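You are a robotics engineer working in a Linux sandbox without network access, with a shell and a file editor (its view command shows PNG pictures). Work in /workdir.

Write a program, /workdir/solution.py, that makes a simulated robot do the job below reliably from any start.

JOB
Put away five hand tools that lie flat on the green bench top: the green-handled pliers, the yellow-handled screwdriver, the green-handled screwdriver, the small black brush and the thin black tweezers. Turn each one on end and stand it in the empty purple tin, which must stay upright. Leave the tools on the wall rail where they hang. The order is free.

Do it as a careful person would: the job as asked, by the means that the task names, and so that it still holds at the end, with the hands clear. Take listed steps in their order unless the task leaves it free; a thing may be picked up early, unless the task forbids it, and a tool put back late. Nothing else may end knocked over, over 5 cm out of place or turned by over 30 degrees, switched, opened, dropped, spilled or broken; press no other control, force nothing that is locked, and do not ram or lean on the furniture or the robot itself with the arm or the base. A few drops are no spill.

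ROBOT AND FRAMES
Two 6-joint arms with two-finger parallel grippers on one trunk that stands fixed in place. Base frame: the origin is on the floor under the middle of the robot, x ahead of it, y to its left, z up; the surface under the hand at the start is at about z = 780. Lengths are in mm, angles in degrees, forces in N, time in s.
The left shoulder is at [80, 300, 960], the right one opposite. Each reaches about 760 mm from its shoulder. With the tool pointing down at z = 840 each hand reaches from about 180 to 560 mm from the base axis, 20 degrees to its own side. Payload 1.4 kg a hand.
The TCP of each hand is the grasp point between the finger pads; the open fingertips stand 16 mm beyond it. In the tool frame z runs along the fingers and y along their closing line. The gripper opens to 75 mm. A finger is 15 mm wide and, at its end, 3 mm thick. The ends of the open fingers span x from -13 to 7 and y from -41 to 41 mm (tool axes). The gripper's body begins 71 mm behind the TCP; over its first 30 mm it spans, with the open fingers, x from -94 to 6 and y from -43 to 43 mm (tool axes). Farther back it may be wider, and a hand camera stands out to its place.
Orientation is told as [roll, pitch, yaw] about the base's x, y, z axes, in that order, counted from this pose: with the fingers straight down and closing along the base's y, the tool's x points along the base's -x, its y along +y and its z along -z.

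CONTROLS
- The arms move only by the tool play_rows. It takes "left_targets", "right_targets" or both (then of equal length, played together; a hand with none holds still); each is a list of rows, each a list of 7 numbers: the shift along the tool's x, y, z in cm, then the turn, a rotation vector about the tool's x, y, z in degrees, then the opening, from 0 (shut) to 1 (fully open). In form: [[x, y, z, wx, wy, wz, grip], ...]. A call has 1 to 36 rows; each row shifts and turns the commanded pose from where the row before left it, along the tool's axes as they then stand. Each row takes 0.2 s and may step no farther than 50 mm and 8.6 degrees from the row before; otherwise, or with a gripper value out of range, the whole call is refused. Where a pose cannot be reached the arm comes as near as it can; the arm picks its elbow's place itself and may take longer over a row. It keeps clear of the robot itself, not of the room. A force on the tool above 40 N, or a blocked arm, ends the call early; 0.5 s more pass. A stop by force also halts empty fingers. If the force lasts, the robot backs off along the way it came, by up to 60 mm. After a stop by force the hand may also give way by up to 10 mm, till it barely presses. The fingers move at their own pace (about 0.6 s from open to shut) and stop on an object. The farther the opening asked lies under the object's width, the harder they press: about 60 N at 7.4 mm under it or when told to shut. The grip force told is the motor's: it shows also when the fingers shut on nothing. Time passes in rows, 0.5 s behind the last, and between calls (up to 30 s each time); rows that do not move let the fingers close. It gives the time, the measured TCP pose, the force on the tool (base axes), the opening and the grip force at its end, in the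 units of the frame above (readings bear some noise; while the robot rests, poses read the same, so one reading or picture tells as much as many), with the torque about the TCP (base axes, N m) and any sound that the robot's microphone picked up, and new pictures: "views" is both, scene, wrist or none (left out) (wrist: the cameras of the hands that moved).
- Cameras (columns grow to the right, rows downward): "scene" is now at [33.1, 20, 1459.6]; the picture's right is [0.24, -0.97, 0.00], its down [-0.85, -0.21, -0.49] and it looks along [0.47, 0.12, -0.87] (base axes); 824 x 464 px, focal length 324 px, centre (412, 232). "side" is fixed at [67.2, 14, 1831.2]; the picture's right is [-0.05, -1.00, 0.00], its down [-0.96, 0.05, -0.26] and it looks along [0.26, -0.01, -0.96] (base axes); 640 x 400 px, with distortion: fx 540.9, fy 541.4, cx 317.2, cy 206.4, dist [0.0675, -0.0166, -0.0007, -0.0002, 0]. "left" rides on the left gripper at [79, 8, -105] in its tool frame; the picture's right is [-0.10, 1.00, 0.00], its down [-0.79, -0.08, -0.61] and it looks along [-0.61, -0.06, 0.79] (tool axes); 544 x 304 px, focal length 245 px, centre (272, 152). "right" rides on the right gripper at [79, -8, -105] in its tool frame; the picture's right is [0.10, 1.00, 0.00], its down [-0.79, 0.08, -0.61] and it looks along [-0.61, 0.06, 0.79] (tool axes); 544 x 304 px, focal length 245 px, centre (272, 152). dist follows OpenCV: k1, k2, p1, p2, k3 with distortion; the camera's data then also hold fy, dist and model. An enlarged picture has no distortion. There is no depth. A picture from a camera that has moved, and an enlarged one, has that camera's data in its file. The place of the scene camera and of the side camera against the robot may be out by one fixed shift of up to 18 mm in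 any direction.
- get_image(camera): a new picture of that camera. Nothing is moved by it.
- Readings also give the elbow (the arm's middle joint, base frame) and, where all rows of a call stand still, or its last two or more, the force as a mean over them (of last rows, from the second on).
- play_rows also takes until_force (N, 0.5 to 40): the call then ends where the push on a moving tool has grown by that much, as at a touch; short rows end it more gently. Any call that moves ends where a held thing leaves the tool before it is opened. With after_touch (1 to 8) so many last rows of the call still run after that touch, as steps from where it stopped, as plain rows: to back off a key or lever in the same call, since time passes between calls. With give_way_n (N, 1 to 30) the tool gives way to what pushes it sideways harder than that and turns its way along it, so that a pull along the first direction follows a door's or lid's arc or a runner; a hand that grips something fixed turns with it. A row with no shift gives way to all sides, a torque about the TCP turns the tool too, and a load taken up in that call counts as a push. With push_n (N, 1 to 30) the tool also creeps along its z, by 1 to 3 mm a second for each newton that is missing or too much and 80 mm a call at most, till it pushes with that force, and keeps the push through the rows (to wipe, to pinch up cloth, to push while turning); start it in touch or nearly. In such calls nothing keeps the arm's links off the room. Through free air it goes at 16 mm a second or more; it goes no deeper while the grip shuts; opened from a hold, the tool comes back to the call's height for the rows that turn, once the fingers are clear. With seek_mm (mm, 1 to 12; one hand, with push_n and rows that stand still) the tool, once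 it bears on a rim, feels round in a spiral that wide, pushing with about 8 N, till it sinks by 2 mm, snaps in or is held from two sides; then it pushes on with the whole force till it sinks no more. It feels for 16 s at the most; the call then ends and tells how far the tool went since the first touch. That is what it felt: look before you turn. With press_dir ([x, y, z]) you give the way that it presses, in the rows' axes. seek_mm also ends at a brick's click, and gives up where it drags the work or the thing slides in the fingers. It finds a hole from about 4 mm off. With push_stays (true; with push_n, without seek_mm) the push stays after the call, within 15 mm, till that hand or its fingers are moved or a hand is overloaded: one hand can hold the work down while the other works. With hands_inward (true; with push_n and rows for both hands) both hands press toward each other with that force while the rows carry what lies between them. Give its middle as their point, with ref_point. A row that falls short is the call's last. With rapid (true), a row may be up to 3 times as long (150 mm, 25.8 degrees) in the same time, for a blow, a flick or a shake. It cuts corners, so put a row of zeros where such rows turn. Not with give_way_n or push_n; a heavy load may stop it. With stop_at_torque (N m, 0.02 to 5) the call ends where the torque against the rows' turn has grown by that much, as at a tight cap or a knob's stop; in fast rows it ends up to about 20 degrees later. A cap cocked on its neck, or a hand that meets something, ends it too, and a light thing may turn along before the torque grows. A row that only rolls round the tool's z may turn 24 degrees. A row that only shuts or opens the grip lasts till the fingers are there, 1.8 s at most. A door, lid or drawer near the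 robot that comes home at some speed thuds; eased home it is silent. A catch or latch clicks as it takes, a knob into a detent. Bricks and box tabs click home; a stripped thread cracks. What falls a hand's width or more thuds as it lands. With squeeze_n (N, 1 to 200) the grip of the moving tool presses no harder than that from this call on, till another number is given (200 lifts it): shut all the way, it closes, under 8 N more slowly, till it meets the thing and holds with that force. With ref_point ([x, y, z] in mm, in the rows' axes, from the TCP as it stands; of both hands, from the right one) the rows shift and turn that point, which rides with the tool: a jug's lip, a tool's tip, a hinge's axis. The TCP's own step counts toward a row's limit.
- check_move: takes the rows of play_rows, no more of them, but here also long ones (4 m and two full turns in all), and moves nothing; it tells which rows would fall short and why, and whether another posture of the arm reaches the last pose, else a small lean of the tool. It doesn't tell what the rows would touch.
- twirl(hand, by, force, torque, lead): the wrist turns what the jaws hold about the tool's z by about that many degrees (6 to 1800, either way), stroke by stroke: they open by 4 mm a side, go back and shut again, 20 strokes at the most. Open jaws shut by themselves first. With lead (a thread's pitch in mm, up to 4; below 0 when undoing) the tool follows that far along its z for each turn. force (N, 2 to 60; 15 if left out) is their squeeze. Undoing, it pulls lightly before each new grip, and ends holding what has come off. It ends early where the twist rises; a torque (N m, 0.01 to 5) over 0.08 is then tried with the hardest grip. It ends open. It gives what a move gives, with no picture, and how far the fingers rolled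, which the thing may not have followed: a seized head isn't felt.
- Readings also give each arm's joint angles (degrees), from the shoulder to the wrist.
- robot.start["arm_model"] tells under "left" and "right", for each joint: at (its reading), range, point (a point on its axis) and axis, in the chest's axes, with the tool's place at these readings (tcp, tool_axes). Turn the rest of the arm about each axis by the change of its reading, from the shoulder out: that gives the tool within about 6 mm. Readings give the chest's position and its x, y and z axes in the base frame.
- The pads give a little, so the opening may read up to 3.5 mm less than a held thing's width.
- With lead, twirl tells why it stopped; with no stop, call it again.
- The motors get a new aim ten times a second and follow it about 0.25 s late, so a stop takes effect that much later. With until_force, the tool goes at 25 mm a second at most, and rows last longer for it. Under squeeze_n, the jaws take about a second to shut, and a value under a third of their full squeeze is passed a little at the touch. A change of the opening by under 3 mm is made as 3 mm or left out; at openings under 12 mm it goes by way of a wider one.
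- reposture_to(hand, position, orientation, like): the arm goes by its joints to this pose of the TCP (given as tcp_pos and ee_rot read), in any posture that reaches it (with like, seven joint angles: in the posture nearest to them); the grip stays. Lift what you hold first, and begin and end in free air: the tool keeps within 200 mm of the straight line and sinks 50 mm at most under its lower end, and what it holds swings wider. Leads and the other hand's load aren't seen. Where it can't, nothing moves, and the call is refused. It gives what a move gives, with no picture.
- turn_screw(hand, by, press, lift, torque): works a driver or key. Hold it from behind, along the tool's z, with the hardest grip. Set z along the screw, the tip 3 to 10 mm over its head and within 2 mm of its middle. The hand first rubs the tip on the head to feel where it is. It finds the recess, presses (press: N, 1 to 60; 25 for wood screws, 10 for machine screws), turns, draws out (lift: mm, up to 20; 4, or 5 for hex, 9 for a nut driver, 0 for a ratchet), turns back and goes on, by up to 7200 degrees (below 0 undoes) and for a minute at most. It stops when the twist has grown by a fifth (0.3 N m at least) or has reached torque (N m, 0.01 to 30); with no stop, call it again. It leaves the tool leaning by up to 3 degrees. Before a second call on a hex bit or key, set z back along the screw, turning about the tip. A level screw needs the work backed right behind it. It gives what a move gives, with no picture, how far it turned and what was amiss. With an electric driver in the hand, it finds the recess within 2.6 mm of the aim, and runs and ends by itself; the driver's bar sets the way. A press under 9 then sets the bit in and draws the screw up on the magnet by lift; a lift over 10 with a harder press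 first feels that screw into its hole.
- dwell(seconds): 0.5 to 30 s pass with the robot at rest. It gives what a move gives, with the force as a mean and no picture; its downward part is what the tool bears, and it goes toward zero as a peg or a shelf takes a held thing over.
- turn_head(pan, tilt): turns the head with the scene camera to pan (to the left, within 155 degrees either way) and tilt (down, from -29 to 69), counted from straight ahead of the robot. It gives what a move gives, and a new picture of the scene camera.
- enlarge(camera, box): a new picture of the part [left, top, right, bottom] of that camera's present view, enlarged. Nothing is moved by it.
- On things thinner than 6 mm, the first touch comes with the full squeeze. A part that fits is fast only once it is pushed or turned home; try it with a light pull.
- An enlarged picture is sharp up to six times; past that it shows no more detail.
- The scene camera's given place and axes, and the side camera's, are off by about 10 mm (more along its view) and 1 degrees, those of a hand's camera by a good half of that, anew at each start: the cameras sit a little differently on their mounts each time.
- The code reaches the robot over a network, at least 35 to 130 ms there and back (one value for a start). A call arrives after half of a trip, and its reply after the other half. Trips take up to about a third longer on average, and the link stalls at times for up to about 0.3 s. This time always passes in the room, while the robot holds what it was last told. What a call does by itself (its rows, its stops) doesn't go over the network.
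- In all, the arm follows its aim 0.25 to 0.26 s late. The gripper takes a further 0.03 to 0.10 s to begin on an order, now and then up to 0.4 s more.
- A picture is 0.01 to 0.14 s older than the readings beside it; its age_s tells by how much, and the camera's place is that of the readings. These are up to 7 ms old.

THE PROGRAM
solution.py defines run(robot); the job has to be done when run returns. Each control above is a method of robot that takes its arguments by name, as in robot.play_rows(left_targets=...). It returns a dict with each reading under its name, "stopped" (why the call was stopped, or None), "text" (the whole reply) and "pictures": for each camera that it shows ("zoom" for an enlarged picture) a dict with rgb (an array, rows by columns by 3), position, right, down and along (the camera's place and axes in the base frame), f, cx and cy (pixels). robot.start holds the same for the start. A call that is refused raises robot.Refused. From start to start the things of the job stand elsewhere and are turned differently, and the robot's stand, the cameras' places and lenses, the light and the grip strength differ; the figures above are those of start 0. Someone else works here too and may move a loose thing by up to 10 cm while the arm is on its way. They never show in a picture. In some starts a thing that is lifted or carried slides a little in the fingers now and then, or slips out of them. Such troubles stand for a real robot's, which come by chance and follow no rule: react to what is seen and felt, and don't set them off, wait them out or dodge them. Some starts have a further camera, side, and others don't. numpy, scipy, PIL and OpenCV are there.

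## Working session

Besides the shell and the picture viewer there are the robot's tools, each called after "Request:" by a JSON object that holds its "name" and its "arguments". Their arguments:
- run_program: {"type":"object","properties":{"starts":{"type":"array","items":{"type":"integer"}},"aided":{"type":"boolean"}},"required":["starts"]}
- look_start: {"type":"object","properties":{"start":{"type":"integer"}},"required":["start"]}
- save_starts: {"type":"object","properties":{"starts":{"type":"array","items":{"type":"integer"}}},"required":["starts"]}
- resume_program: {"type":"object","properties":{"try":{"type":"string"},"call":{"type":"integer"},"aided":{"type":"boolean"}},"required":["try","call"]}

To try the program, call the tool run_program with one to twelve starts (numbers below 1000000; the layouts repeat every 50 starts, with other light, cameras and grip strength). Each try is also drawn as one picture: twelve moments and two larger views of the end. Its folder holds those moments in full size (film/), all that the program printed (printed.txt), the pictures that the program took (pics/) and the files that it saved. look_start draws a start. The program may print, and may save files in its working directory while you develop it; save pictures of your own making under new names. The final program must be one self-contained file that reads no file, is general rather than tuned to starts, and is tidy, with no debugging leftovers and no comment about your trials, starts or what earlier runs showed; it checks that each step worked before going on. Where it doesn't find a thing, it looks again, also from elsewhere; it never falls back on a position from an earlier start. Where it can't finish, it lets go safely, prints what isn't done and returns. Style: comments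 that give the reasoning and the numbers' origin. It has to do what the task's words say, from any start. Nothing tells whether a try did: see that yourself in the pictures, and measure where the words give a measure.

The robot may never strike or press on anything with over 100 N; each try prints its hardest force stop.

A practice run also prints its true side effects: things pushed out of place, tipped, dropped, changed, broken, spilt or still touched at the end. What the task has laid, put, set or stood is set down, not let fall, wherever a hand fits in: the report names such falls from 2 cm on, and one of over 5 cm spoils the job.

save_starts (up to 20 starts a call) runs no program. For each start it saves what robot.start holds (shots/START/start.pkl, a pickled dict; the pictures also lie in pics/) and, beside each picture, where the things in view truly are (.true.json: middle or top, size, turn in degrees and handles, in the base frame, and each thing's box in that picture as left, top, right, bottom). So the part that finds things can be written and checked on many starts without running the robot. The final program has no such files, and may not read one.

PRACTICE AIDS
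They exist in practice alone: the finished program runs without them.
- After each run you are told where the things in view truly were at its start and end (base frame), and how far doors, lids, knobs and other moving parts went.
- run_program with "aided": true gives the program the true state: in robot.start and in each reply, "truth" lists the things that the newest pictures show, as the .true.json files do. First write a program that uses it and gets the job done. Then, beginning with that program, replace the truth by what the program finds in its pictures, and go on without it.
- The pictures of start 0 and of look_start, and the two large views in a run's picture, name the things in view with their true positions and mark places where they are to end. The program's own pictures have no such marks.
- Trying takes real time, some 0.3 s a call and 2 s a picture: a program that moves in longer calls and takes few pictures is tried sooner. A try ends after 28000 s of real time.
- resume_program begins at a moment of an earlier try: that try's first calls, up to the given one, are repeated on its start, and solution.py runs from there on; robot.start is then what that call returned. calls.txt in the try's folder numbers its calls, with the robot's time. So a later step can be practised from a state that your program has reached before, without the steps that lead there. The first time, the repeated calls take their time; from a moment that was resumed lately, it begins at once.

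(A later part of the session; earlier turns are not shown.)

Request:
{"name": "run_program", "arguments": {"starts": [32,33,34,35,36,37]}}

```text
start 32: the program ran to its end; ended at 508 s after 291 calls; force stops 0; side effects: none; picture: runs/027_start32/film.png
truly, at the start (base frame, mm): flat pliers middle [392.0, -237.0, 785.0], turned -180.0 degrees; tool tin middle [440.0, -62.0, 837.0], turned 175.0 degrees; anti-static brush middle [281.0, -17.0, 786.0], turned 102.0 degrees; cross-head screwdriver middle [350.0, -74.0, 789.0], turned -180.0 degrees; cross-head screwdriver middle [330.0, -254.0, 789.0], turned -180.0 degrees; tweezers middle [529.0, 202.0, 784.0], turned -174.0 degrees; splicer battery middle [480.0, 350.0, 826.0], turned -90.0 degrees; supply board middle [330.0, 300.0, 789.0], turned -100.0 degrees; flat pliers moving half middle [363.0, -248.0, 785.0], turned to 0.0 degrees (shut 0.0, open 25.0); hot air hose middle [472.0, -360.0, 795.0]; foam swab middle [414.0, 198.0, 784.0], turned -80.0 degrees; label tape middle [530.0, -320.0, 789.0], turned 180.0 degrees; cooling fan module middle [380.0, 475.0, 794.0], turned -150.0 degrees; tweezers sprung leg middle [529.0, 196.0, 784.0], turned to -0.0 degrees (shut 0.0, open 4.0); hot air wand middle [585.0, -202.0, 834.0], turned 20.0 degrees; cooling fan rotor middle [390.0, 480.0, 796.0], turned to -0.0 degrees (shut 0.0, open 360.0)
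truly, at the end (base frame, mm): flat pliers middle [458.0, -55.0, 853.0], turned 146.0 degrees; tool tin middle [440.0, -62.0, 837.0], turned 175.0 degrees; anti-static brush middle [442.0, -59.0, 851.0], turned 53.0 degrees; cross-head screwdriver middle [445.0, -74.0, 860.0], turned 172.0 degrees; cross-head screwdriver middle [427.0, -52.0, 857.0], turned 165.0 degrees; tweezers middle [454.0, -57.0, 839.0], turned 129.0 degrees; microscope power key middle [550.0, 591.0, 1009.0], slid to -0.0 (shut 0.0, open 3.0); spare driver chuck middle [261.0, -545.0, 808.0], turned to -0.0 degrees (shut 0.0, open 360.0); spare driver trigger middle [335.0, -596.0, 808.0], slid to -0.0 (shut 0.0, open 6.0); spare cordless driver middle [348.0, -606.0, 808.0], turned 177.0 degrees; spare driver direction slider middle [395.0, -521.0, 808.0], slid to 0.0 (shut 0.0, open 14.0); black test probe middle [280.0, 604.0, 785.0], turned -90.0 degrees; red test probe middle [250.0, 604.0, 785.0], turned -90.0 degrees; cooling fan rotor middle [390.0, 480.0, 796.0], turned to -0.0 degrees (shut 0.0, open 360.0); cooling fan module middle [380.0, 475.0, 794.0], turned -150.0 degrees; rubber foot middle [250.0, -735.0, 789.0], turned -80.0 degrees
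truly, parts that move: flat pliers moving half turns from 0 (shut) to 25 (open) degrees: 0 at the start, 0 to 0 on the way, -0 at the end; tweezers sprung leg turns from 0 (shut) to 4 (open) degrees: -0 at the start, -0 to 4.2 on the way, -0 at the end; cooling fan rotor turns from 0 (shut) to 360 (open) degrees: -0 at the start, -0 to -0 on the way, -0 at the end; spare driver direction slider slides from 0 (shut) to 14 (open) mm: 0 at the start, 0 to 0 on the way, 0 at the end; hot air station heat dial turns from 0 (shut) to 120 (open) degrees: 0 at the start, 0 to 0 on the way, 0 at the end; spare driver chuck turns from 0 (shut) to 360 (open) degrees: -0 at the start, -0 to -0 on the way, -0 at the end; hot air station air dial turns from 0 (shut) to 90 (open) degrees: 0 at the start, 0 to 0 on the way, 0 at the end; spare driver trigger slides from 0 (shut) to 6 (open) mm: -0 at the start, -0 to -0 on the way, -0 at the end
Looking again: the brush is not where it was.

start 33: the program ran to its end; ended at 518 s after 291 calls; force stops 0; side effects: none; picture: runs/027_start33/film.png
truly, at the start (base frame, mm): flat pliers middle [492.0, -237.0, 785.0], turned -180.0 degrees; tool tin middle [531.0, -39.0, 837.0], turned -151.0 degrees; anti-static brush middle [322.0, -69.0, 786.0], turned -91.0 degrees; cross-head screwdriver middle [450.0, -74.0, 789.0], turned -180.0 degrees; cross-head screwdriver middle [430.0, -254.0, 789.0], turned -180.0 degrees; tweezers middle [576.0, 281.0, 784.0], turned -180.0 degrees; supply board middle [430.0, 300.0, 789.0], turned -100.0 degrees; flat pliers moving half middle [463.0, -248.0, 785.0], turned to 0.0 degrees (shut 0.0, open 25.0); suspect fuse middle [371.0, 135.0, 785.0], turned -70.0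 degrees; foam swab middle [514.0, 198.0, 784.0], turned -80.0 degrees; splicer battery middle [580.0, 350.0, 826.0], turned -90.0 degrees; hot air hose middle [572.0, -360.0, 795.0]; tweezers sprung leg middle [576.0, 275.0, 784.0], turned to -0.0 degrees (shut 0.0, open 4.0); cooling fan module middle [480.0, 475.0, 794.0], turned -150.0 degrees; cooling fan rotor middle [490.0, 480.0, 796.0], turned to -0.0 degrees (shut 0.0, open 360.0); label tape middle [630.0, -320.0, 789.0], turned 180.0 degrees
truly, at the end (base frame, mm): flat pliers middle [547.0, -32.0, 854.0], turned 140.0 degrees; tool tin middle [531.0, -39.0, 837.0], turned -151.0 degrees; anti-static brush middle [530.0, -31.0, 852.0], turned -128.0 degrees; cross-head screwdriver middle [535.0, -46.0, 858.0], turned 140.0 degrees; cross-head screwdriver middle [517.0, -25.0, 859.0], turned 159.0 degrees; tweezers middle [541.0, -32.0, 838.0], turned 134.0 degrees; spare driver chuck middle [361.0, -545.0, 808.0], turned to -0.0 degrees (shut 0.0, open 360.0); spare driver trigger middle [435.0, -596.0, 808.0], slid to -0.0 (shut 0.0, open 6.0); red test probe middle [350.0, 604.0, 785.0], turned -90.0 degrees; spare cordless driver middle [448.0, -606.0, 808.0], turned 177.0 degrees; black test probe middle [380.0, 604.0, 785.0], turned -90.0 degrees; rubber foot middle [350.0, -735.0, 789.0], turned -80.0 degrees; spare driver direction slider middle [495.0, -521.0, 808.0], slid to 0.0 (shut 0.0, open 14.0); rubber foot middle [355.0, -761.0, 789.0], turned -80.0 degrees; rubber foot middle [359.0, -786.0, 789.0], turned -80.0 degrees; clear parts tub middle [402.0, -794.0, 810.0], turned -80.0 degrees
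truly, parts that move: flat pliers moving half turns from 0 (shut) to 25 (open) degrees: 0 at the start, 0 to 1.1 on the way, 1.1 at the end; tweezers sprung leg turns from 0 (shut) to 4 (open) degrees: -0 at the start, -0 to 4.3 on the way, 0.2 at the end; cooling fan rotor turns from 0 (shut) to 360 (open) degrees: -0 at the start, -0 to -0 on the way, -0 at the end; spare driver direction slider slides from 0 (shut) to 14 (open) mm: 0 at the start, 0 to 0 on the way, 0 at the end; spare driver chuck turns from 0 (shut) to 360 (open) degrees: -0 at the start, -0 to -0 on the way, -0 at the end; spare driver trigger slides from 0 (shut) to 6 (open) mm: -0 at the start, -0 to -0 on the way, -0 at the end; microscope power key slides from 0 (shut) to 3 (open) mm: -0 at the start, -0 to -0 on the way, -0 at the end; hot air station power switch turns from -7 (shut) to 7 (open) degrees: -7 at the start, -7 to -7 on the way, -7 at the end

start 34: the program ran to its end; ended at 426 s after 252 calls; force stops 0; side effects: none; picture: runs/027_start34/film.png
truly, at the start (base frame, mm): flat pliers middle [442.0, -237.0, 785.0], turned -180.0 degrees; tool tin middle [573.0, 39.0, 837.0], turned -84.0 degrees; anti-static brush middle [341.0, 22.0, 786.0], turned -77.0 degrees; cross-head screwdriver middle [400.0, -74.0, 789.0], turned -180.0 degrees; cross-head screwdriver middle [380.0, -254.0, 789.0], turned -180.0 degrees; tweezers middle [578.0, 247.0, 784.0], turned -139.0 degrees; supply board middle [380.0, 300.0, 789.0], turned -100.0 degrees; flat pliers moving half middle [413.0, -248.0, 785.0], turned to 0.0 degrees (shut 0.0, open 25.0); splicer battery middle [530.0, 350.0, 826.0], turned -90.0 degrees; hot air hose middle [522.0,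 -360.0, 795.0]; foam swab middle [464.0, 198.0, 784.0], turned -80.0 degrees; cooling fan module middle [430.0, 475.0, 794.0], turned -150.0 degrees; cooling fan rotor middle [440.0, 480.0, 796.0], turned to -0.0 degrees (shut 0.0, open 360.0); label tape middle [580.0, -320.0, 789.0], turned 180.0 degrees; suspect fuse middle [321.0, 135.0, 785.0], turned -70.0 degrees; tweezers sprung leg middle [582.0, 243.0, 784.0], turned to -0.0 degrees (shut 0.0, open 4.0)
truly, at the end (base frame, mm): flat pliers middle [589.0, 45.0, 853.0], turned 143.0 degrees; tool tin middle [573.0, 39.0, 837.0], turned -84.0 degrees; anti-static brush middle [574.0, 37.0, 853.0], turned -132.0 degrees; cross-head screwdriver middle [570.0, 25.0, 862.0], turned 161.0 degrees; cross-head screwdriver middle [560.0, 49.0, 857.0], turned 116.0 degrees; tweezers middle [576.0, 44.0, 843.0], turned -137.0 degrees; spare driver chuck middle [311.0, -545.0, 808.0], turned to -0.0 degrees (shut 0.0, open 360.0); spare driver trigger middle [385.0, -596.0, 808.0], slid to -0.0 (shut 0.0, open 6.0); red test probe middle [300.0, 604.0, 785.0], turned -90.0 degrees; spare cordless driver middle [398.0, -606.0, 808.0], turned 177.0 degrees; black test probe middle [330.0, 604.0, 785.0], turned -90.0 degrees; microscope power key middle [600.0, 591.0, 1009.0], slid to -0.0 (shut 0.0, open 3.0); chassis board screw middle [429.0, 694.0, 822.0], slid to 0.0 (shut 0.0, open 5.0); spare driver direction slider middle [445.0, -521.0, 808.0], slid to 0.0 (shut 0.0, open 14.0); rubber foot middle [300.0, -735.0, 789.0], turned -80.0 degrees; cooling fan rotor middle [440.0, 480.0, 796.0], turned to -0.0 degrees (shut 0.0, open 360.0)
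truly, parts that move: flat pliers moving half turns from 0 (shut) to 25 (open) degrees: 0 at the start, 0 to 0 on the way, -0 at the end; cooling fan rotor turns from 0 (shut) to 360 (open) degrees: -0 at the start, -0 to -0 on the way, -0 at the end; tweezers sprung leg turns from 0 (shut) to 4 (open) degrees: -0 at the start, -0 to 4.2 on the way, -0 at the end; spare driver direction slider slides from 0 (shut) to 14 (open) mm: 0 at the start, 0 to 0 on the way, 0 at the end; spare driver chuck turns from 0 (shut) to 360 (open) degrees: -0 at the start, -0 to -0 on the way, -0 at the end; hot air station power switch turns from -7 (shut) to 7 (open) degrees: -7 at the start, -7 to -7 on the way, -7 at the end; spare driver trigger slides from 0 (shut) to 6 (open) mm: -0 at the start, -0 to -0 on the way, -0 at the end; microscope power key slides from 0 (shut) to 3 (open) mm: -0 at the start, -0 to -0 on the way, -0 at the end

start 35: the program ran to its end; ended at 402 s after 241 calls; force stops 0; side effects: none; picture: runs/027_start35/film.png
truly, at the start (base frame, mm): flat pliers middle [392.0, -237.0, 785.0], turned -180.0 degrees; tool tin middle [485.0, 47.0, 837.0], turned 127.0 degrees; anti-static brush middle [222.0, -50.0, 786.0], turned 106.0 degrees; cross-head screwdriver middle [350.0, -74.0, 789.0], turned -180.0 degrees; cross-head screwdriver middle [330.0, -254.0, 789.0], turned -180.0 degrees; tweezers middle [535.0, 278.0, 784.0], turned -105.0 degrees; splicer battery middle [480.0, 350.0, 826.0], turned -90.0 degrees; supply board middle [330.0, 300.0, 789.0], turned -100.0 degrees; flat pliers moving half middle [363.0, -248.0, 785.0], turned to 0.0 degrees (shut 0.0, open 25.0); hot air hose middle [472.0, -360.0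, 795.0]; foam swab middle [414.0, 198.0, 784.0], turned -80.0 degrees; label tape middle [530.0, -320.0, 789.0], turned 180.0 degrees; tweezers sprung leg middle [541.0, 276.0, 784.0], turned to -0.0 degrees (shut 0.0, open 4.0); cooling fan module middle [380.0, 475.0, 794.0], turned -150.0 degrees; hot air wand middle [585.0, -202.0, 834.0], turned 20.0 degrees; cooling fan rotor middle [390.0, 480.0, 796.0], turned to -0.0 degrees (shut 0.0, open 360.0)
truly, at the end (base frame, mm): flat pliers middle [503.0, 55.0, 854.0], turned 141.0 degrees; tool tin middle [485.0, 47.0, 837.0], turned 127.0 degrees; anti-static brush middle [488.0, 50.0, 852.0], turned -121.0 degrees; cross-head screwdriver middle [486.0, 38.0, 860.0], turned 124.0 degrees; cross-head screwdriver middle [475.0, 57.0, 857.0], turned 156.0 degrees; tweezers middle [495.0, 45.0, 843.0], turned -37.0 degrees; microscope power key middle [550.0, 591.0, 1009.0], slid to -0.0 (shut 0.0, open 3.0); spare driver chuck middle [261.0, -545.0, 808.0], turned to -0.0 degrees (shut 0.0, open 360.0); spare driver trigger middle [335.0, -596.0, 808.0], slid to -0.0 (shut 0.0, open 6.0); spare cordless driver middle [348.0, -606.0, 808.0], turned 177.0 degrees; spare driver direction slider middle [395.0, -521.0, 808.0], slid to 0.0 (shut 0.0, open 14.0); black test probe middle [280.0, 604.0, 785.0], turned -90.0 degrees; red test probe middle [250.0, 604.0, 785.0], turned -90.0 degrees; cooling fan rotor middle [390.0, 480.0, 796.0], turned to -0.0 degrees (shut 0.0, open 360.0); cooling fan module middle [380.0, 475.0, 794.0], turned -150.0 degrees; rubber foot middle [250.0, -735.0, 789.0], turned -80.0 degrees
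truly, parts that move: flat pliers moving half turns from 0 (shut) to 25 (open) degrees: 0 at the start, 0 to 0.2 on the way, 0.2 at the end; tweezers sprung leg turns from 0 (shut) to 4 (open) degrees: -0 at the start, -0 to 4.3 on the way, -0 at the end; cooling fan rotor turns from 0 (shut) to 360 (open) degrees: -0 at the start, -0 to -0 on the way, -0 at the end; spare driver direction slider slides from 0 (shut) to 14 (open) mm: 0 at the start, 0 to 0 on the way, 0 at the end; hot air station heat dial turns from 0 (shut) to 120 (open) degrees: 0 at the start, 0 to 0 on the way, 0 at the end; hot air station air dial turns from 0 (shut) to 90 (open) degrees: 0 at the start, 0 to 0 on the way, 0 at the end; microscope power key slides from 0 (shut) to 3 (open) mm: -0 at the start, -0 to -0 on the way, -0 at the end; spare driver chuck turns from 0 (shut) to 360 (open) degrees: -0 at the start, -0 to -0 on the way, -0 at the end

start 36: the program ran to its end; ended at 479 s after 280 calls; force stops 0; side effects: none; picture: runs/027_start36/film.png
truly, at the start (base frame, mm): flat pliers middle [492.0, -187.0, 785.0], turned -180.0 degrees; tool tin middle [631.0, 90.0, 837.0], turned -107.0 degrees; anti-static brush middle [319.0, 24.0, 786.0], turned -92.0 degrees; cross-head screwdriver middle [450.0, -24.0, 789.0], turned -180.0 degrees; cross-head screwdriver middle [430.0, -204.0, 789.0], turned -180.0 degrees; tweezers middle [685.0, 285.0, 784.0], turned 61.0 degrees; supply board middle [430.0, 350.0, 789.0], turned -100.0 degrees; suspect fuse middle [371.0, 185.0, 785.0], turned -70.0 degrees; flat pliers moving half middle [463.0, -198.0, 785.0], turned to 0.0 degrees (shut 0.0, open 25.0); foam swab middle [514.0, 248.0, 784.0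], turned -80.0 degrees; hot air hose middle [572.0, -310.0, 795.0]; spare driver direction slider middle [495.0, -471.0, 808.0], slid to 0.0 (shut 0.0, open 14.0); spare driver chuck middle [361.0, -495.0, 808.0], turned to -0.0 degrees (shut 0.0, open 360.0); splicer battery middle [580.0, 400.0, 826.0], turned -90.0 degrees; label tape middle [630.0, -270.0, 789.0], turned 180.0 degrees; cooling fan module middle [480.0, 525.0, 794.0], turned -150.0 degrees
truly, at the end (base frame, mm): flat pliers middle [647.0, 95.0, 854.0], turned 133.0 degrees; tool tin middle [631.0, 90.0, 837.0], turned -108.0 degrees; anti-static brush middle [634.0, 84.0, 852.0], turned -41.0 degrees; cross-head screwdriver middle [617.0, 73.0, 860.0], turned 39.0 degrees; cross-head screwdriver middle [624.0, 97.0, 856.0], turned 130.0 degrees; tweezers middle [643.0, 83.0, 842.0], turned 128.0 degrees; spare driver chuck middle [361.0, -495.0, 808.0], turned to -0.0 degrees (shut 0.0, open 360.0); red test probe middle [350.0, 654.0, 785.0], turned -90.0 degrees; spare driver trigger middle [435.0, -546.0, 808.0], slid to -0.0 (shut 0.0, open 6.0); black test probe middle [380.0, 654.0, 785.0], turned -90.0 degrees; rubber foot middle [350.0, -685.0, 789.0], turned -80.0 degrees; spare cordless driver middle [448.0, -556.0, 808.0], turned 177.0 degrees; rubber foot middle [355.0, -711.0, 789.0], turned -80.0 degrees; rubber foot middle [359.0, -736.0, 789.0], turned -80.0 degrees; cooling fan rotor middle [490.0, 530.0, 796.0], turned to -0.0 degrees (shut 0.0, open 360.0); cooling fan module middle [480.0, 525.0, 794.0], turned -150.0 degrees
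truly, parts that move: flat pliers moving half turns from 0 (shut) to 25 (open) degrees: 0 at the start, 0 to 0.6 on the way, 0.6 at the end; spare driver direction slider slides from 0 (shut) to 14 (open) mm: 0 at the start, 0 to 0 on the way, 0 at the end; spare driver chuck turns from 0 (shut) to 360 (open) degrees: -0 at the start, -0 to -0 on the way, -0 at the end; hot air station power switch turns from -7 (shut) to 7 (open) degrees: -7 at the start, -7 to -7 on the way, -7 at the end; hot air station heat dial turns from 0 (shut) to 120 (open) degrees: 0 at the start, 0 to 0 on the way, 0 at the end; cooling fan rotor turns from 0 (shut) to 360 (open) degrees: -0 at the start, -0 to -0 on the way, -0 at the end; cable tester power switch turns from -7 (shut) to 7 (open) degrees: -7 at the start, -7 to -7 on the way, -7 at the end; spare driver trigger slides from 0 (shut) to 6 (open) mm: -0 at the start, -0 to -0 on the way, -0 at the end

start 37: the program ran to its end; ended at 540 s after 312 calls; force stops 0; side effects: none; picture: runs/027_start37/film.png
truly, at the start (base frame, mm): flat pliers middle [492.0, -237.0, 785.0], turned -180.0 degrees; tool tin middle [577.0, 40.0, 837.0], turned 79.0 degrees; anti-static brush middle [343.0, 36.0, 786.0], turned 74.0 degrees; cross-head screwdriver middle [450.0, -74.0, 789.0], turned -180.0 degrees; cross-head screwdriver middle [430.0, -254.0, 789.0], turned -180.0 degrees; tweezers middle [674.0, 244.0, 784.0], turned -41.0 degrees; supply board middle [430.0, 300.0, 789.0], turned -100.0 degrees; flat pliers moving half middle [463.0, -248.0, 785.0], turned to 0.0 degrees (shut 0.0, open 25.0); foam swab middle [514.0, 198.0, 784.0], turned -80.0 degrees; suspect fuse middle [371.0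, 135.0, 785.0], turned -70.0 degrees; splicer battery middle [580.0, 350.0, 826.0], turned -90.0 degrees; hot air hose middle [572.0, -360.0, 795.0]; cooling fan module middle [480.0, 475.0, 794.0], turned -150.0 degrees; cooling fan rotor middle [490.0, 480.0, 796.0], turned to -0.0 degrees (shut 0.0, open 360.0); label tape middle [630.0, -320.0, 789.0], turned 180.0 degrees; spare driver direction slider middle [495.0, -521.0, 808.0], slid to 0.0 (shut 0.0, open 14.0)
truly, at the end (base frame, mm): flat pliers middle [591.0, 50.0, 853.0], turned 150.0 degrees; tool tin middle [577.0, 40.0, 837.0], turned 79.0 degrees; anti-static brush middle [584.0, 43.0, 851.0], turned -28.0 degrees; cross-head screwdriver middle [573.0, 32.0, 861.0], turned 177.0 degrees; cross-head screwdriver middle [565.0, 47.0, 857.0], turned 92.0 degrees; tweezers middle [586.0, 32.0, 839.0], turned -43.0 degrees; spare driver chuck middle [361.0, -545.0, 808.0], turned to -0.0 degrees (shut 0.0, open 360.0); spare driver trigger middle [435.0, -596.0, 808.0], slid to -0.0 (shut 0.0, open 6.0); red test probe middle [350.0, 604.0, 785.0], turned -90.0 degrees; spare cordless driver middle [448.0, -606.0, 808.0], turned 177.0 degrees; black test probe middle [380.0, 604.0, 785.0], turned -90.0 degrees; spare driver direction slider middle [495.0, -521.0, 808.0], slid to 0.0 (shut 0.0, open 14.0); rubber foot middle [350.0, -735.0, 789.0], turned -80.0 degrees; rubber foot middle [355.0, -761.0, 789.0], turned -80.0 degrees; cooling fan rotor middle [490.0, 480.0, 796.0], turned to -0.0 degrees (shut 0.0, open 360.0); cooling fan module middle [480.0, 475.0, 794.0], turned -150.0 degrees
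truly, parts that move: flat pliers moving half turns from 0 (shut) to 25 (open) degrees: 0 at the start, 0 to 0.3 on the way, 0.3 at the end; cooling fan rotor turns from 0 (shut) to 360 (open) degrees: -0 at the start, -0 to -0 on the way, -0 at the end; spare driver direction slider slides from 0 (shut) to 14 (open) mm: 0 at the start, 0 to 0 on the way, 0 at the end; spare driver chuck turns from 0 (shut) to 360 (open) degrees: -0 at the start, -0 to -0 on the way, -0 at the end; hot air station heat dial turns from 0 (shut) to 120 (open) degrees: 0 at the start, 0 to 0 on the way, 0 at the end; spare driver trigger slides from 0 (shut) to 6 (open) mm: -0 at the start, -0 to -0 on the way, -0 at the end; microscope power key slides from 0 (shut) to 3 (open) mm: -0 at the start, -0 to -0 on the way, -0 at the end; tweezers sprung leg turns from 0 (shut) to 4 (open) degrees: -0 at the start, -0 to 4.2 on the way, 0.9 at the end
Looking again: the fingers closed to 0 mm on the tweezers.
Looking again: the brush hangs so that it cannot be put in.
```

View /workdir/runs/027_start37/film.png

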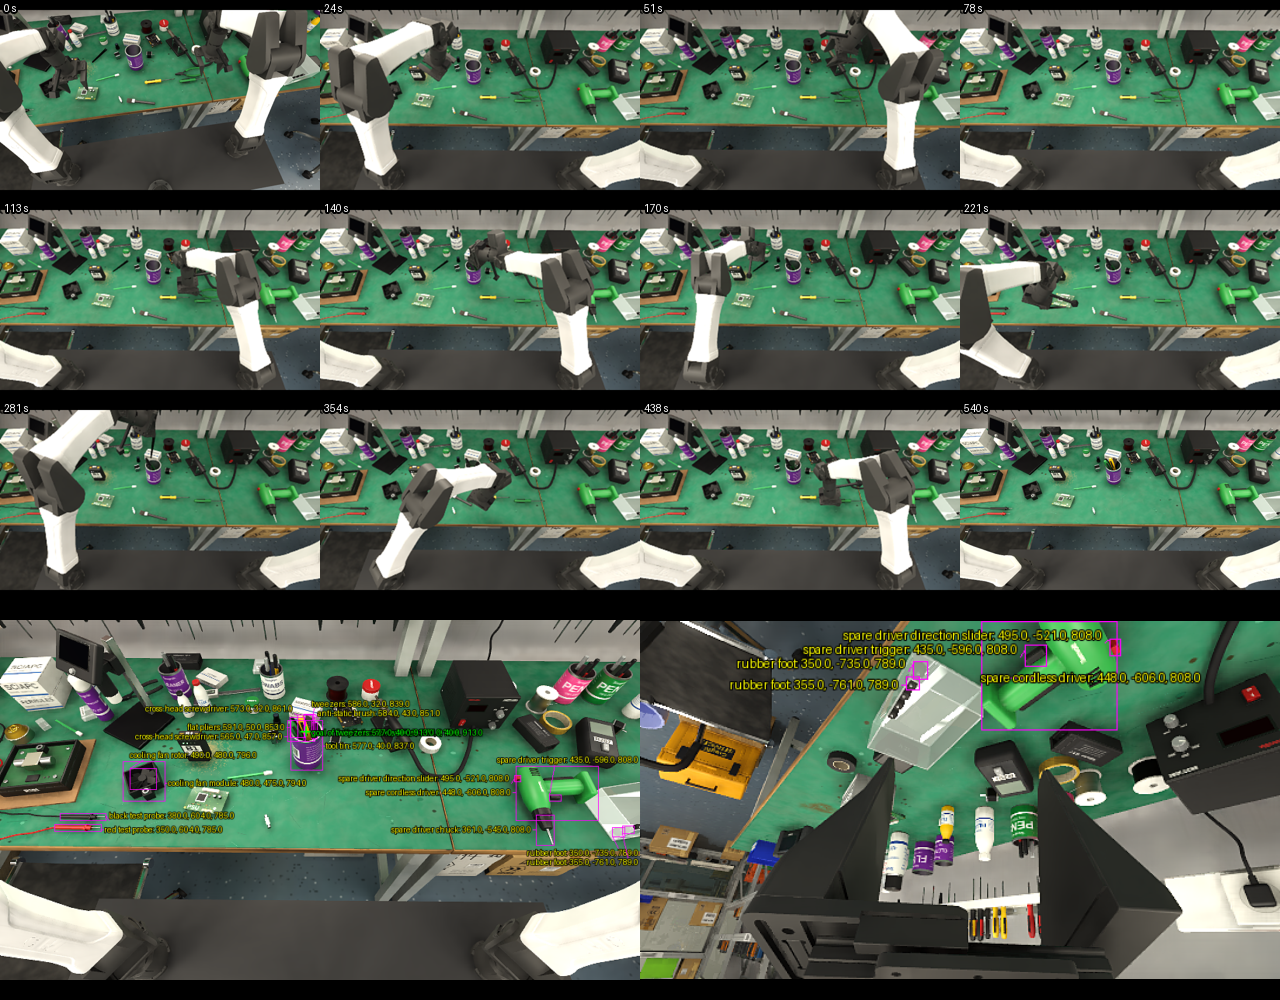

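Request:
{"name": "run_program", "arguments": {"starts": [38,39,40,41,42,43]}}

```text
start 38: the program ran to its end; ended at 483 s after 290 calls; force stops 0; side effects: none; picture: runs/028_start38/film.png
truly, at the start (base frame, mm): flat pliers middle [492.0, -237.0, 785.0], turned -180.0 degrees; tool tin middle [637.0, 51.0, 837.0], turned -23.0 degrees; anti-static brush middle [496.0, 77.0, 786.0], turned -9.0 degrees; cross-head screwdriver middle [450.0, -74.0, 789.0], turned -180.0 degrees; cross-head screwdriver middle [430.0, -254.0, 789.0], turned -180.0 degrees; tweezers middle [636.0, 231.0, 784.0], turned 11.0 degrees; supply board middle [430.0, 300.0, 789.0], turned -100.0 degrees; flat pliers moving half middle [463.0, -248.0, 785.0], turned to 0.0 degrees (shut 0.0, open 25.0); suspect fuse middle [371.0, 135.0, 785.0], turned -70.0 degrees; foam swab middle [514.0, 198.0, 784.0], turned -80.0 degrees; hot air hose middle [572.0, -360.0, 795.0]; splicer battery middle [580.0, 350.0, 826.0], turned -90.0 degrees; cooling fan module middle [480.0, 475.0, 794.0], turned -150.0 degrees; cooling fan rotor middle [490.0, 480.0, 796.0], turned to -0.0 degrees (shut 0.0, open 360.0); spare driver direction slider middle [495.0, -521.0, 808.0], slid to 0.0 (shut 0.0, open 14.0); label tape middle [630.0, -320.0, 789.0], turned 180.0 degrees
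truly, at the end (base frame, mm): flat pliers middle [647.0, 57.0, 853.0], turned 141.0 degrees; tool tin middle [631.0, 50.0, 837.0], turned -24.0 degrees; anti-static brush middle [639.0, 49.0, 852.0], turned 158.0 degrees; cross-head screwdriver middle [626.0, 42.0, 861.0], turned 156.0 degrees; cross-head screwdriver middle [620.0, 59.0, 856.0], turned 110.0 degrees; tweezers middle [645.0, 41.0, 843.0], turned 119.0 degrees; spare driver chuck middle [361.0, -545.0, 808.0], turned to -0.0 degrees (shut 0.0, open 360.0); spare driver trigger middle [435.0, -596.0, 808.0], slid to -0.0 (shut 0.0, open 6.0); red test probe middle [350.0, 604.0, 785.0], turned -90.0 degrees; black test probe middle [380.0, 604.0, 785.0], turned -90.0 degrees; spare cordless driver middle [448.0, -606.0, 808.0], turned 177.0 degrees; rubber foot middle [350.0, -735.0, 789.0], turned -80.0 degrees; spare driver direction slider middle [495.0, -521.0, 808.0], slid to 0.0 (shut 0.0, open 14.0); rubber foot middle [355.0, -761.0, 789.0], turned -80.0 degrees; rubber foot middle [359.0, -786.0, 789.0], turned -80.0 degrees; cooling fan rotor middle [490.0, 480.0, 796.0], turned to -0.0 degrees (shut 0.0, open 360.0)
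truly, parts that move: flat pliers moving half turns from 0 (shut) to 25 (open) degrees: 0 at the start, 0 to 0.9 on the way, 0.9 at the end; cooling fan rotor turns from 0 (shut) to 360 (open) degrees: -0 at the start, -0 to -0 on the way, -0 at the end; spare driver direction slider slides from 0 (shut) to 14 (open) mm: 0 at the start, 0 to 0 on the way, 0 at the end; spare driver chuck turns from 0 (shut) to 360 (open) degrees: -0 at the start, -0 to -0 on the way, -0 at the end; hot air station heat dial turns from 0 (shut) to 120 (open) degrees: 0 at the start, 0 to 0 on the way, 0 at the end; spare driver trigger slides from 0 (shut) to 6 (open) mm: -0 at the start, -0 to -0 on the way, -0 at the end; tweezers sprung leg turns from 0 (shut) to 4 (open) degrees: -0 at the start, -0 to 4.2 on the way, -0 at the end; hot air station power switch turns from -7 (shut) to 7 (open) degrees: -7 at the start, -7 to -7 on the way, -7 at the end

start 39: the program ran to its end; ended at 427 s after 257 calls; force stops 0; side effects: none; picture: runs/028_start39/film.png
truly, at the start (base frame, mm): flat pliers middle [442.0, -187.0, 785.0], turned -180.0 degrees; tool tin middle [564.0, 96.0, 837.0], turned -89.0 degrees; anti-static brush middle [464.0, 46.0, 786.0], turned 112.0 degrees; cross-head screwdriver middle [400.0, -24.0, 789.0], turned -180.0 degrees; cross-head screwdriver middle [380.0, -204.0, 789.0], turned -180.0 degrees; tweezers middle [515.0, 272.0, 784.0], turned 84.0 degrees; supply board middle [380.0, 350.0, 789.0], turned -100.0 degrees; foam swab middle [464.0, 248.0, 784.0], turned -80.0 degrees; flat pliers moving half middle [413.0, -198.0, 785.0], turned to 0.0 degrees (shut 0.0, open 25.0); hot air hose middle [522.0, -310.0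, 795.0]; tweezers sprung leg middle [509.0, 272.0, 784.0], turned to -0.0 degrees (shut 0.0, open 4.0); suspect fuse middle [321.0, 185.0, 785.0], turned -70.0 degrees; splicer battery middle [530.0, 400.0, 826.0], turned -90.0 degrees; spare driver direction slider middle [445.0, -471.0, 808.0], slid to 0.0 (shut 0.0, open 14.0); label tape middle [580.0, -270.0, 789.0], turned 180.0 degrees; spare driver chuck middle [311.0, -495.0, 808.0], turned to -0.0 degrees (shut 0.0, open 360.0)
truly, at the end (base frame, mm): flat pliers middle [585.0, 105.0, 855.0], turned 142.0 degrees; tool tin middle [564.0, 96.0, 837.0], turned -90.0 degrees; anti-static brush middle [562.0, 101.0, 851.0], turned -129.0 degrees; cross-head screwdriver middle [572.0, 88.0, 857.0], turned 152.0 degrees; cross-head screwdriver middle [546.0, 99.0, 858.0], turned 154.0 degrees; tweezers middle [569.0, 103.0, 838.0], turned 175.0 degrees; spare driver chuck middle [311.0, -495.0, 808.0], turned to -0.0 degrees (shut 0.0, open 360.0); spare driver trigger middle [385.0, -546.0, 808.0], slid to -0.0 (shut 0.0, open 6.0); spare cordless driver middle [398.0, -556.0, 808.0], turned 177.0 degrees; rubber foot middle [300.0, -685.0, 789.0], turned -80.0 degrees; red test probe middle [300.0, 654.0, 785.0], turned -90.0 degrees; black test probe middle [330.0, 654.0, 785.0], turned -90.0 degrees; rubber foot middle [305.0, -711.0, 789.0], turned -80.0 degrees; spare driver direction slider middle [445.0, -471.0, 808.0], slid to 0.0 (shut 0.0, open 14.0); rubber foot middle [309.0, -736.0, 789.0], turned -80.0 degrees; clear parts tub middle [352.0, -744.0, 810.0], turned -80.0 degrees
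truly, parts that move: flat pliers moving half turns from 0 (shut) to 25 (open) degrees: 0 at the start, 0 to 0 on the way, 0 at the end; tweezers sprung leg turns from 0 (shut) to 4 (open) degrees: -0 at the start, -0 to 4.2 on the way, 0.5 at the end; spare driver direction slider slides from 0 (shut) to 14 (open) mm: 0 at the start, 0 to 0 on the way, 0 at the end; spare driver chuck turns from 0 (shut) to 360 (open) degrees: -0 at the start, -0 to -0 on the way, -0 at the end; spare driver trigger slides from 0 (shut) to 6 (open) mm: -0 at the start, -0 to -0 on the way, -0 at the end; hot air station power switch turns from -7 (shut) to 7 (open) degrees: -7 at the start, -7 to -7 on the way, -7 at the end; cooling fan rotor turns from 0 (shut) to 360 (open) degrees: -0 at the start, -0 to -0 on the way, -0 at the end; microscope power key slides from 0 (shut) to 3 (open) mm: -0 at the start, -0 to -0 on the way, -0 at the end

start 40: the program ran to its end; ended at 437 s after 248 calls; force stops 0; side effects: none; picture: runs/028_start40/film.png
truly, at the start (base frame, mm): flat pliers middle [492.0, -187.0, 785.0], turned -180.0 degrees; tool tin middle [534.0, -21.0, 837.0], turned 134.0 degrees; anti-static brush middle [387.0, 87.0, 786.0], turned 104.0 degrees; cross-head screwdriver middle [450.0, -24.0, 789.0], turned -180.0 degrees; cross-head screwdriver middle [430.0, -204.0, 789.0], turned -180.0 degrees; tweezers middle [590.0, 262.0, 784.0], turned -100.0 degrees; supply board middle [430.0, 350.0, 789.0], turned -100.0 degrees; suspect fuse middle [371.0, 185.0, 785.0], turned -70.0 degrees; flat pliers moving half middle [463.0, -198.0, 785.0], turned to 0.0 degrees (shut 0.0, open 25.0); foam swab middle [514.0, 248.0, 784.0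], turned -80.0 degrees; hot air hose middle [572.0, -310.0, 795.0]; spare driver direction slider middle [495.0, -471.0, 808.0], slid to 0.0 (shut 0.0, open 14.0); spare driver chuck middle [361.0, -495.0, 808.0], turned to -0.0 degrees (shut 0.0, open 360.0); splicer battery middle [580.0, 400.0, 826.0], turned -90.0 degrees; tweezers sprung leg middle [596.0, 262.0, 784.0], turned to -0.0 degrees (shut 0.0, open 4.0); label tape middle [630.0, -270.0, 789.0], turned 180.0 degrees
truly, at the end (base frame, mm): flat pliers middle [550.0, -12.0, 853.0], turned 151.0 degrees; tool tin middle [534.0, -21.0, 837.0], turned 135.0 degrees; anti-static brush middle [546.0, -20.0, 852.0], turned 148.0 degrees; cross-head screwdriver middle [534.0, -31.0, 860.0], turned 177.0 degrees; cross-head screwdriver middle [525.0, -16.0, 858.0], turned 170.0 degrees; tweezers middle [540.0, -31.0, 842.0], turned -30.0 degrees; spare driver chuck middle [361.0, -495.0, 808.0], turned to -0.0 degrees (shut 0.0, open 360.0); red test probe middle [350.0, 654.0, 785.0], turned -90.0 degrees; spare driver trigger middle [435.0, -546.0, 808.0], slid to -0.0 (shut 0.0, open 6.0); black test probe middle [380.0, 654.0, 785.0], turned -90.0 degrees; rubber foot middle [350.0, -685.0, 789.0], turned -80.0 degrees; spare cordless driver middle [448.0, -556.0, 808.0], turned 177.0 degrees; rubber foot middle [355.0, -711.0, 789.0], turned -80.0 degrees; rubber foot middle [359.0, -736.0, 789.0], turned -80.0 degrees; cooling fan rotor middle [490.0, 530.0, 796.0], turned to -0.0 degrees (shut 0.0, open 360.0); cooling fan module middle [480.0, 525.0, 794.0], turned -150.0 degrees
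truly, parts that move: flat pliers moving half turns from 0 (shut) to 25 (open) degrees: 0 at the start, 0 to 1.5 on the way, 1.4 at the end; spare driver direction slider slides from 0 (shut) to 14 (open) mm: 0 at the start, 0 to 0 on the way, 0 at the end; spare driver chuck turns from 0 (shut) to 360 (open) degrees: -0 at the start, -0 to -0 on the way, -0 at the end; tweezers sprung leg turns from 0 (shut) to 4 (open) degrees: -0 at the start, -0 to 4.3 on the way, -0 at the end; spare driver trigger slides from 0 (shut) to 6 (open) mm: -0 at the start, -0 to -0 on the way, -0 at the end; hot air station power switch turns from -7 (shut) to 7 (open) degrees: -7 at the start, -7 to -7 on the way, -7 at the end; cooling fan rotor turns from 0 (shut) to 360 (open) degrees: -0 at the start, -0 to -0 on the way, -0 at the end; hot air station heat dial turns from 0 (shut) to 120 (open) degrees: 0 at the start, 0 to 0 on the way, 0 at the end

start 41: the program ran to its end; ended at 485 s after 272 calls; force stops 0; side effects: none; picture: runs/028_start41/film.png
truly, at the start (base frame, mm): flat pliers middle [442.0, -237.0, 785.0], turned -180.0 degrees; tool tin middle [565.0, 49.0, 837.0], turned 67.0 degrees; anti-static brush middle [425.0, 74.0, 786.0], turned -15.0 degrees; cross-head screwdriver middle [400.0, -74.0, 789.0], turned -180.0 degrees; cross-head screwdriver middle [380.0, -254.0, 789.0], turned -180.0 degrees; tweezers middle [602.0, 280.0, 784.0], turned -19.0 degrees; supply board middle [380.0, 300.0, 789.0], turned -100.0 degrees; flat pliers moving half middle [413.0, -248.0, 785.0], turned to 0.0 degrees (shut 0.0, open 25.0); splicer battery middle [530.0, 350.0, 826.0], turned -90.0 degrees; hot air hose middle [522.0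, -360.0, 795.0]; foam swab middle [464.0, 198.0, 784.0], turned -80.0 degrees; cooling fan module middle [430.0, 475.0, 794.0], turned -150.0 degrees; cooling fan rotor middle [440.0, 480.0, 796.0], turned to -0.0 degrees (shut 0.0, open 360.0); label tape middle [580.0, -320.0, 789.0], turned 180.0 degrees; suspect fuse middle [321.0, 135.0, 785.0], turned -70.0 degrees; tweezers sprung leg middle [604.0, 286.0, 784.0], turned to -0.0 degrees (shut 0.0, open 4.0)
truly, at the end (base frame, mm): flat pliers middle [586.0, 57.0, 854.0], turned 142.0 degrees; tool tin middle [565.0, 50.0, 837.0], turned 67.0 degrees; anti-static brush middle [574.0, 50.0, 852.0], turned -143.0 degrees; cross-head screwdriver middle [568.0, 39.0, 860.0], turned 137.0 degrees; cross-head screwdriver middle [554.0, 59.0, 856.0], turned 57.0 degrees; tweezers middle [567.0, 63.0, 844.0], turned -135.0 degrees; spare driver chuck middle [311.0, -545.0, 808.0], turned to -0.0 degrees (shut 0.0, open 360.0); spare driver trigger middle [385.0, -596.0, 808.0], slid to -0.0 (shut 0.0, open 6.0); spare cordless driver middle [398.0, -606.0, 808.0], turned 177.0 degrees; red test probe middle [300.0, 604.0, 785.0], turned -90.0 degrees; black test probe middle [330.0, 604.0, 785.0], turned -90.0 degrees; spare driver direction slider middle [445.0, -521.0, 808.0], slid to 0.0 (shut 0.0, open 14.0); microscope power key middle [600.0, 591.0, 1009.0], slid to -0.0 (shut 0.0, open 3.0); rubber foot middle [300.0, -735.0, 789.0], turned -80.0 degrees; cooling fan rotor middle [440.0, 480.0, 796.0], turned to -0.0 degrees (shut 0.0, open 360.0); cooling fan module middle [430.0, 475.0, 794.0], turned -150.0 degrees
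truly, parts that move: flat pliers moving half turns from 0 (shut) to 25 (open) degrees: 0 at the start, 0 to 0 on the way, -0 at the end; cooling fan rotor turns from 0 (shut) to 360 (open) degrees: -0 at the start, -0 to -0 on the way, -0 at the end; tweezers sprung leg turns from 0 (shut) to 4 (open) degrees: -0 at the start, -0 to 4.2 on the way, -0 at the end; spare driver direction slider slides from 0 (shut) to 14 (open) mm: 0 at the start, 0 to 0 on the way, 0 at the end; spare driver chuck turns from 0 (shut) to 360 (open) degrees: -0 at the start, -0 to -0 on the way, -0 at the end; hot air station power switch turns from -7 (shut) to 7 (open) degrees: -7 at the start, -7 to -7 on the way, -7 at the end; spare driver trigger slides from 0 (shut) to 6 (open) mm: -0 at the start, -0 to -0 on the way, -0 at the end; microscope power key slides from 0 (shut) to 3 (open) mm: -0 at the start, -0 to -0 on the way, -0 at the end

start 42: the program ran to its end; ended at 422 s after 254 calls; force stops 0; side effects: none; picture: runs/028_start42/film.png
truly, at the start (base frame, mm): flat pliers middle [492.0, -237.0, 785.0], turned -180.0 degrees; tool tin middle [625.0, 48.0, 837.0], turned -161.0 degrees; anti-static brush middle [344.0, 15.0, 786.0], turned 108.0 degrees; cross-head screwdriver middle [450.0, -74.0, 789.0], turned -180.0 degrees; cross-head screwdriver middle [430.0, -254.0, 789.0], turned -180.0 degrees; tweezers middle [654.0, 229.0, 784.0], turned -59.0 degrees; supply board middle [430.0, 300.0, 789.0], turned -100.0 degrees; flat pliers moving half middle [463.0, -248.0, 785.0], turned to 0.0 degrees (shut 0.0, open 25.0); foam swab middle [514.0, 198.0, 784.0], turned -80.0 degrees; splicer battery middle [580.0, 350.0,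 826.0], turned -90.0 degrees; suspect fuse middle [371.0, 135.0, 785.0], turned -70.0 degrees; hot air hose middle [572.0, -360.0, 795.0]; cooling fan module middle [480.0, 475.0, 794.0], turned -150.0 degrees; cooling fan rotor middle [490.0, 480.0, 796.0], turned to -0.0 degrees (shut 0.0, open 360.0); label tape middle [630.0, -320.0, 789.0], turned 180.0 degrees; spare driver direction slider middle [495.0, -521.0, 808.0], slid to 0.0 (shut 0.0, open 14.0)
truly, at the end (base frame, mm): flat pliers middle [641.0, 56.0, 854.0], turned 147.0 degrees; tool tin middle [625.0, 48.0, 837.0], turned -161.0 degrees; anti-static brush middle [634.0, 48.0, 852.0], turned 159.0 degrees; cross-head screwdriver middle [621.0, 41.0, 860.0], turned 128.0 degrees; cross-head screwdriver middle [612.0, 57.0, 857.0], turned 134.0 degrees; tweezers middle [641.0, 42.0, 842.0], turned 128.0 degrees; spare driver chuck middle [361.0, -545.0, 808.0], turned to -0.0 degrees (shut 0.0, open 360.0); spare driver trigger middle [435.0, -596.0, 808.0], slid to -0.0 (shut 0.0, open 6.0); red test probe middle [350.0, 604.0, 785.0], turned -90.0 degrees; black test probe middle [380.0, 604.0, 785.0], turned -90.0 degrees; spare cordless driver middle [448.0, -606.0, 808.0], turned 177.0 degrees; rubber foot middle [350.0, -735.0, 789.0], turned -80.0 degrees; spare driver direction slider middle [495.0, -521.0, 808.0], slid to 0.0 (shut 0.0, open 14.0); rubber foot middle [355.0, -761.0, 789.0], turned -80.0 degrees; microscope power key middle [650.0, 591.0, 1009.0], slid to -0.0 (shut 0.0, open 3.0); cooling fan rotor middle [490.0, 480.0, 796.0], turned to -0.0 degrees (shut 0.0, open 360.0)
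truly, parts that move: flat pliers moving half turns from 0 (shut) to 25 (open) degrees: 0 at the start, 0 to 1.2 on the way, 1.2 at the end; cooling fan rotor turns from 0 (shut) to 360 (open) degrees: -0 at the start, -0 to -0 on the way, -0 at the end; spare driver direction slider slides from 0 (shut) to 14 (open) mm: 0 at the start, 0 to 0 on the way, 0 at the end; spare driver chuck turns from 0 (shut) to 360 (open) degrees: -0 at the start, -0 to -0 on the way, -0 at the end; spare driver trigger slides from 0 (shut) to 6 (open) mm: -0 at the start, -0 to -0 on the way, -0 at the end; microscope power key slides from 0 (shut) to 3 (open) mm: -0 at the start, -0 to -0 on the way, -0 at the end; tweezers sprung leg turns from 0 (shut) to 4 (open) degrees: -0 at the start, -0 to 4.2 on the way, -0 at the end; hot air station power switch turns from -7 (shut) to 7 (open) degrees: -7 at the start, -7 to -7 on the way, -7 at the end

start 43: the program ran to its end; ended at 407 s after 235 calls; force stops 0; side effects: none; picture: runs/028_start43/film.png
truly, at the start (base frame, mm): flat pliers middle [442.0, -237.0, 785.0], turned -180.0 degrees; tool tin middle [520.0, 50.0, 837.0], turned -180.0 degrees; anti-static brush middle [311.0, -6.0, 786.0], turned -124.0 degrees; cross-head screwdriver middle [400.0, -74.0, 789.0], turned -180.0 degrees; cross-head screwdriver middle [380.0, -254.0, 789.0], turned -180.0 degrees; tweezers middle [632.0, 269.0, 784.0], turned -92.0 degrees; supply board middle [380.0, 300.0, 789.0], turned -100.0 degrees; flat pliers moving half middle [413.0, -248.0, 785.0], turned to 0.0 degrees (shut 0.0, open 25.0); splicer battery middle [530.0, 350.0, 826.0], turned -90.0 degrees; hot air hose middle [522.0,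 -360.0, 795.0]; foam swab middle [464.0, 198.0, 784.0], turned -80.0 degrees; cooling fan module middle [430.0, 475.0, 794.0], turned -150.0 degrees; cooling fan rotor middle [440.0, 480.0, 796.0], turned to -0.0 degrees (shut 0.0, open 360.0); label tape middle [580.0, -320.0, 789.0], turned 180.0 degrees; suspect fuse middle [321.0, 135.0, 785.0], turned -70.0 degrees; spare driver direction slider middle [445.0, -521.0, 808.0], slid to 0.0 (shut 0.0, open 14.0)
truly, at the end (base frame, mm): flat pliers middle [536.0, 59.0, 854.0], turned 155.0 degrees; tool tin middle [520.0, 50.0, 837.0], turned -179.0 degrees; anti-static brush middle [531.0, 50.0, 853.0], turned 162.0 degrees; cross-head screwdriver middle [520.0, 42.0, 859.0], turned 168.0 degrees; cross-head screwdriver middle [510.0, 56.0, 858.0], turned 151.0 degrees; tweezers middle [531.0, 39.0, 843.0], turned -60.0 degrees; spare driver chuck middle [311.0, -545.0, 808.0], turned to -0.0 degrees (shut 0.0, open 360.0); spare driver trigger middle [385.0, -596.0, 808.0], slid to -0.0 (shut 0.0, open 6.0); red test probe middle [300.0, 604.0, 785.0], turned -90.0 degrees; black test probe middle [330.0, 604.0, 785.0], turned -90.0 degrees; spare cordless driver middle [398.0, -606.0, 808.0], turned 177.0 degrees; microscope power key middle [600.0, 591.0, 1009.0], slid to -0.0 (shut 0.0, open 3.0); spare driver direction slider middle [445.0, -521.0, 808.0], slid to 0.0 (shut 0.0, open 14.0); cooling fan rotor middle [440.0, 480.0, 796.0], turned to -0.0 degrees (shut 0.0, open 360.0); cooling fan module middle [430.0, 475.0, 794.0], turned -150.0 degrees; rubber foot middle [300.0, -735.0, 789.0], turned -80.0 degrees
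truly, parts that move: flat pliers moving half turns from 0 (shut) to 25 (open) degrees: 0 at the start, 0 to 0.5 on the way, 0.4 at the end; cooling fan rotor turns from 0 (shut) to 360 (open) degrees: -0 at the start, -0 to -0 on the way, -0 at the end; spare driver direction slider slides from 0 (shut) to 14 (open) mm: 0 at the start, 0 to 0 on the way, 0 at the end; spare driver trigger slides from 0 (shut) to 6 (open) mm: -0 at the start, -0 to -0 on the way, -0 at the end; microscope power key slides from 0 (shut) to 3 (open) mm: -0 at the start, -0 to -0 on the way, -0 at the end; spare driver chuck turns from 0 (shut) to 360 (open) degrees: -0 at the start, -0 to -0 on the way, -0 at the end; tweezers sprung leg turns from 0 (shut) to 4 (open) degrees: -0 at the start, -0 to 4.3 on the way, -0 at the end; hot air station power switch turns from -7 (shut) to 7 (open) degrees: -7 at the start, -7 to -7 on the way, -7 at the end
```

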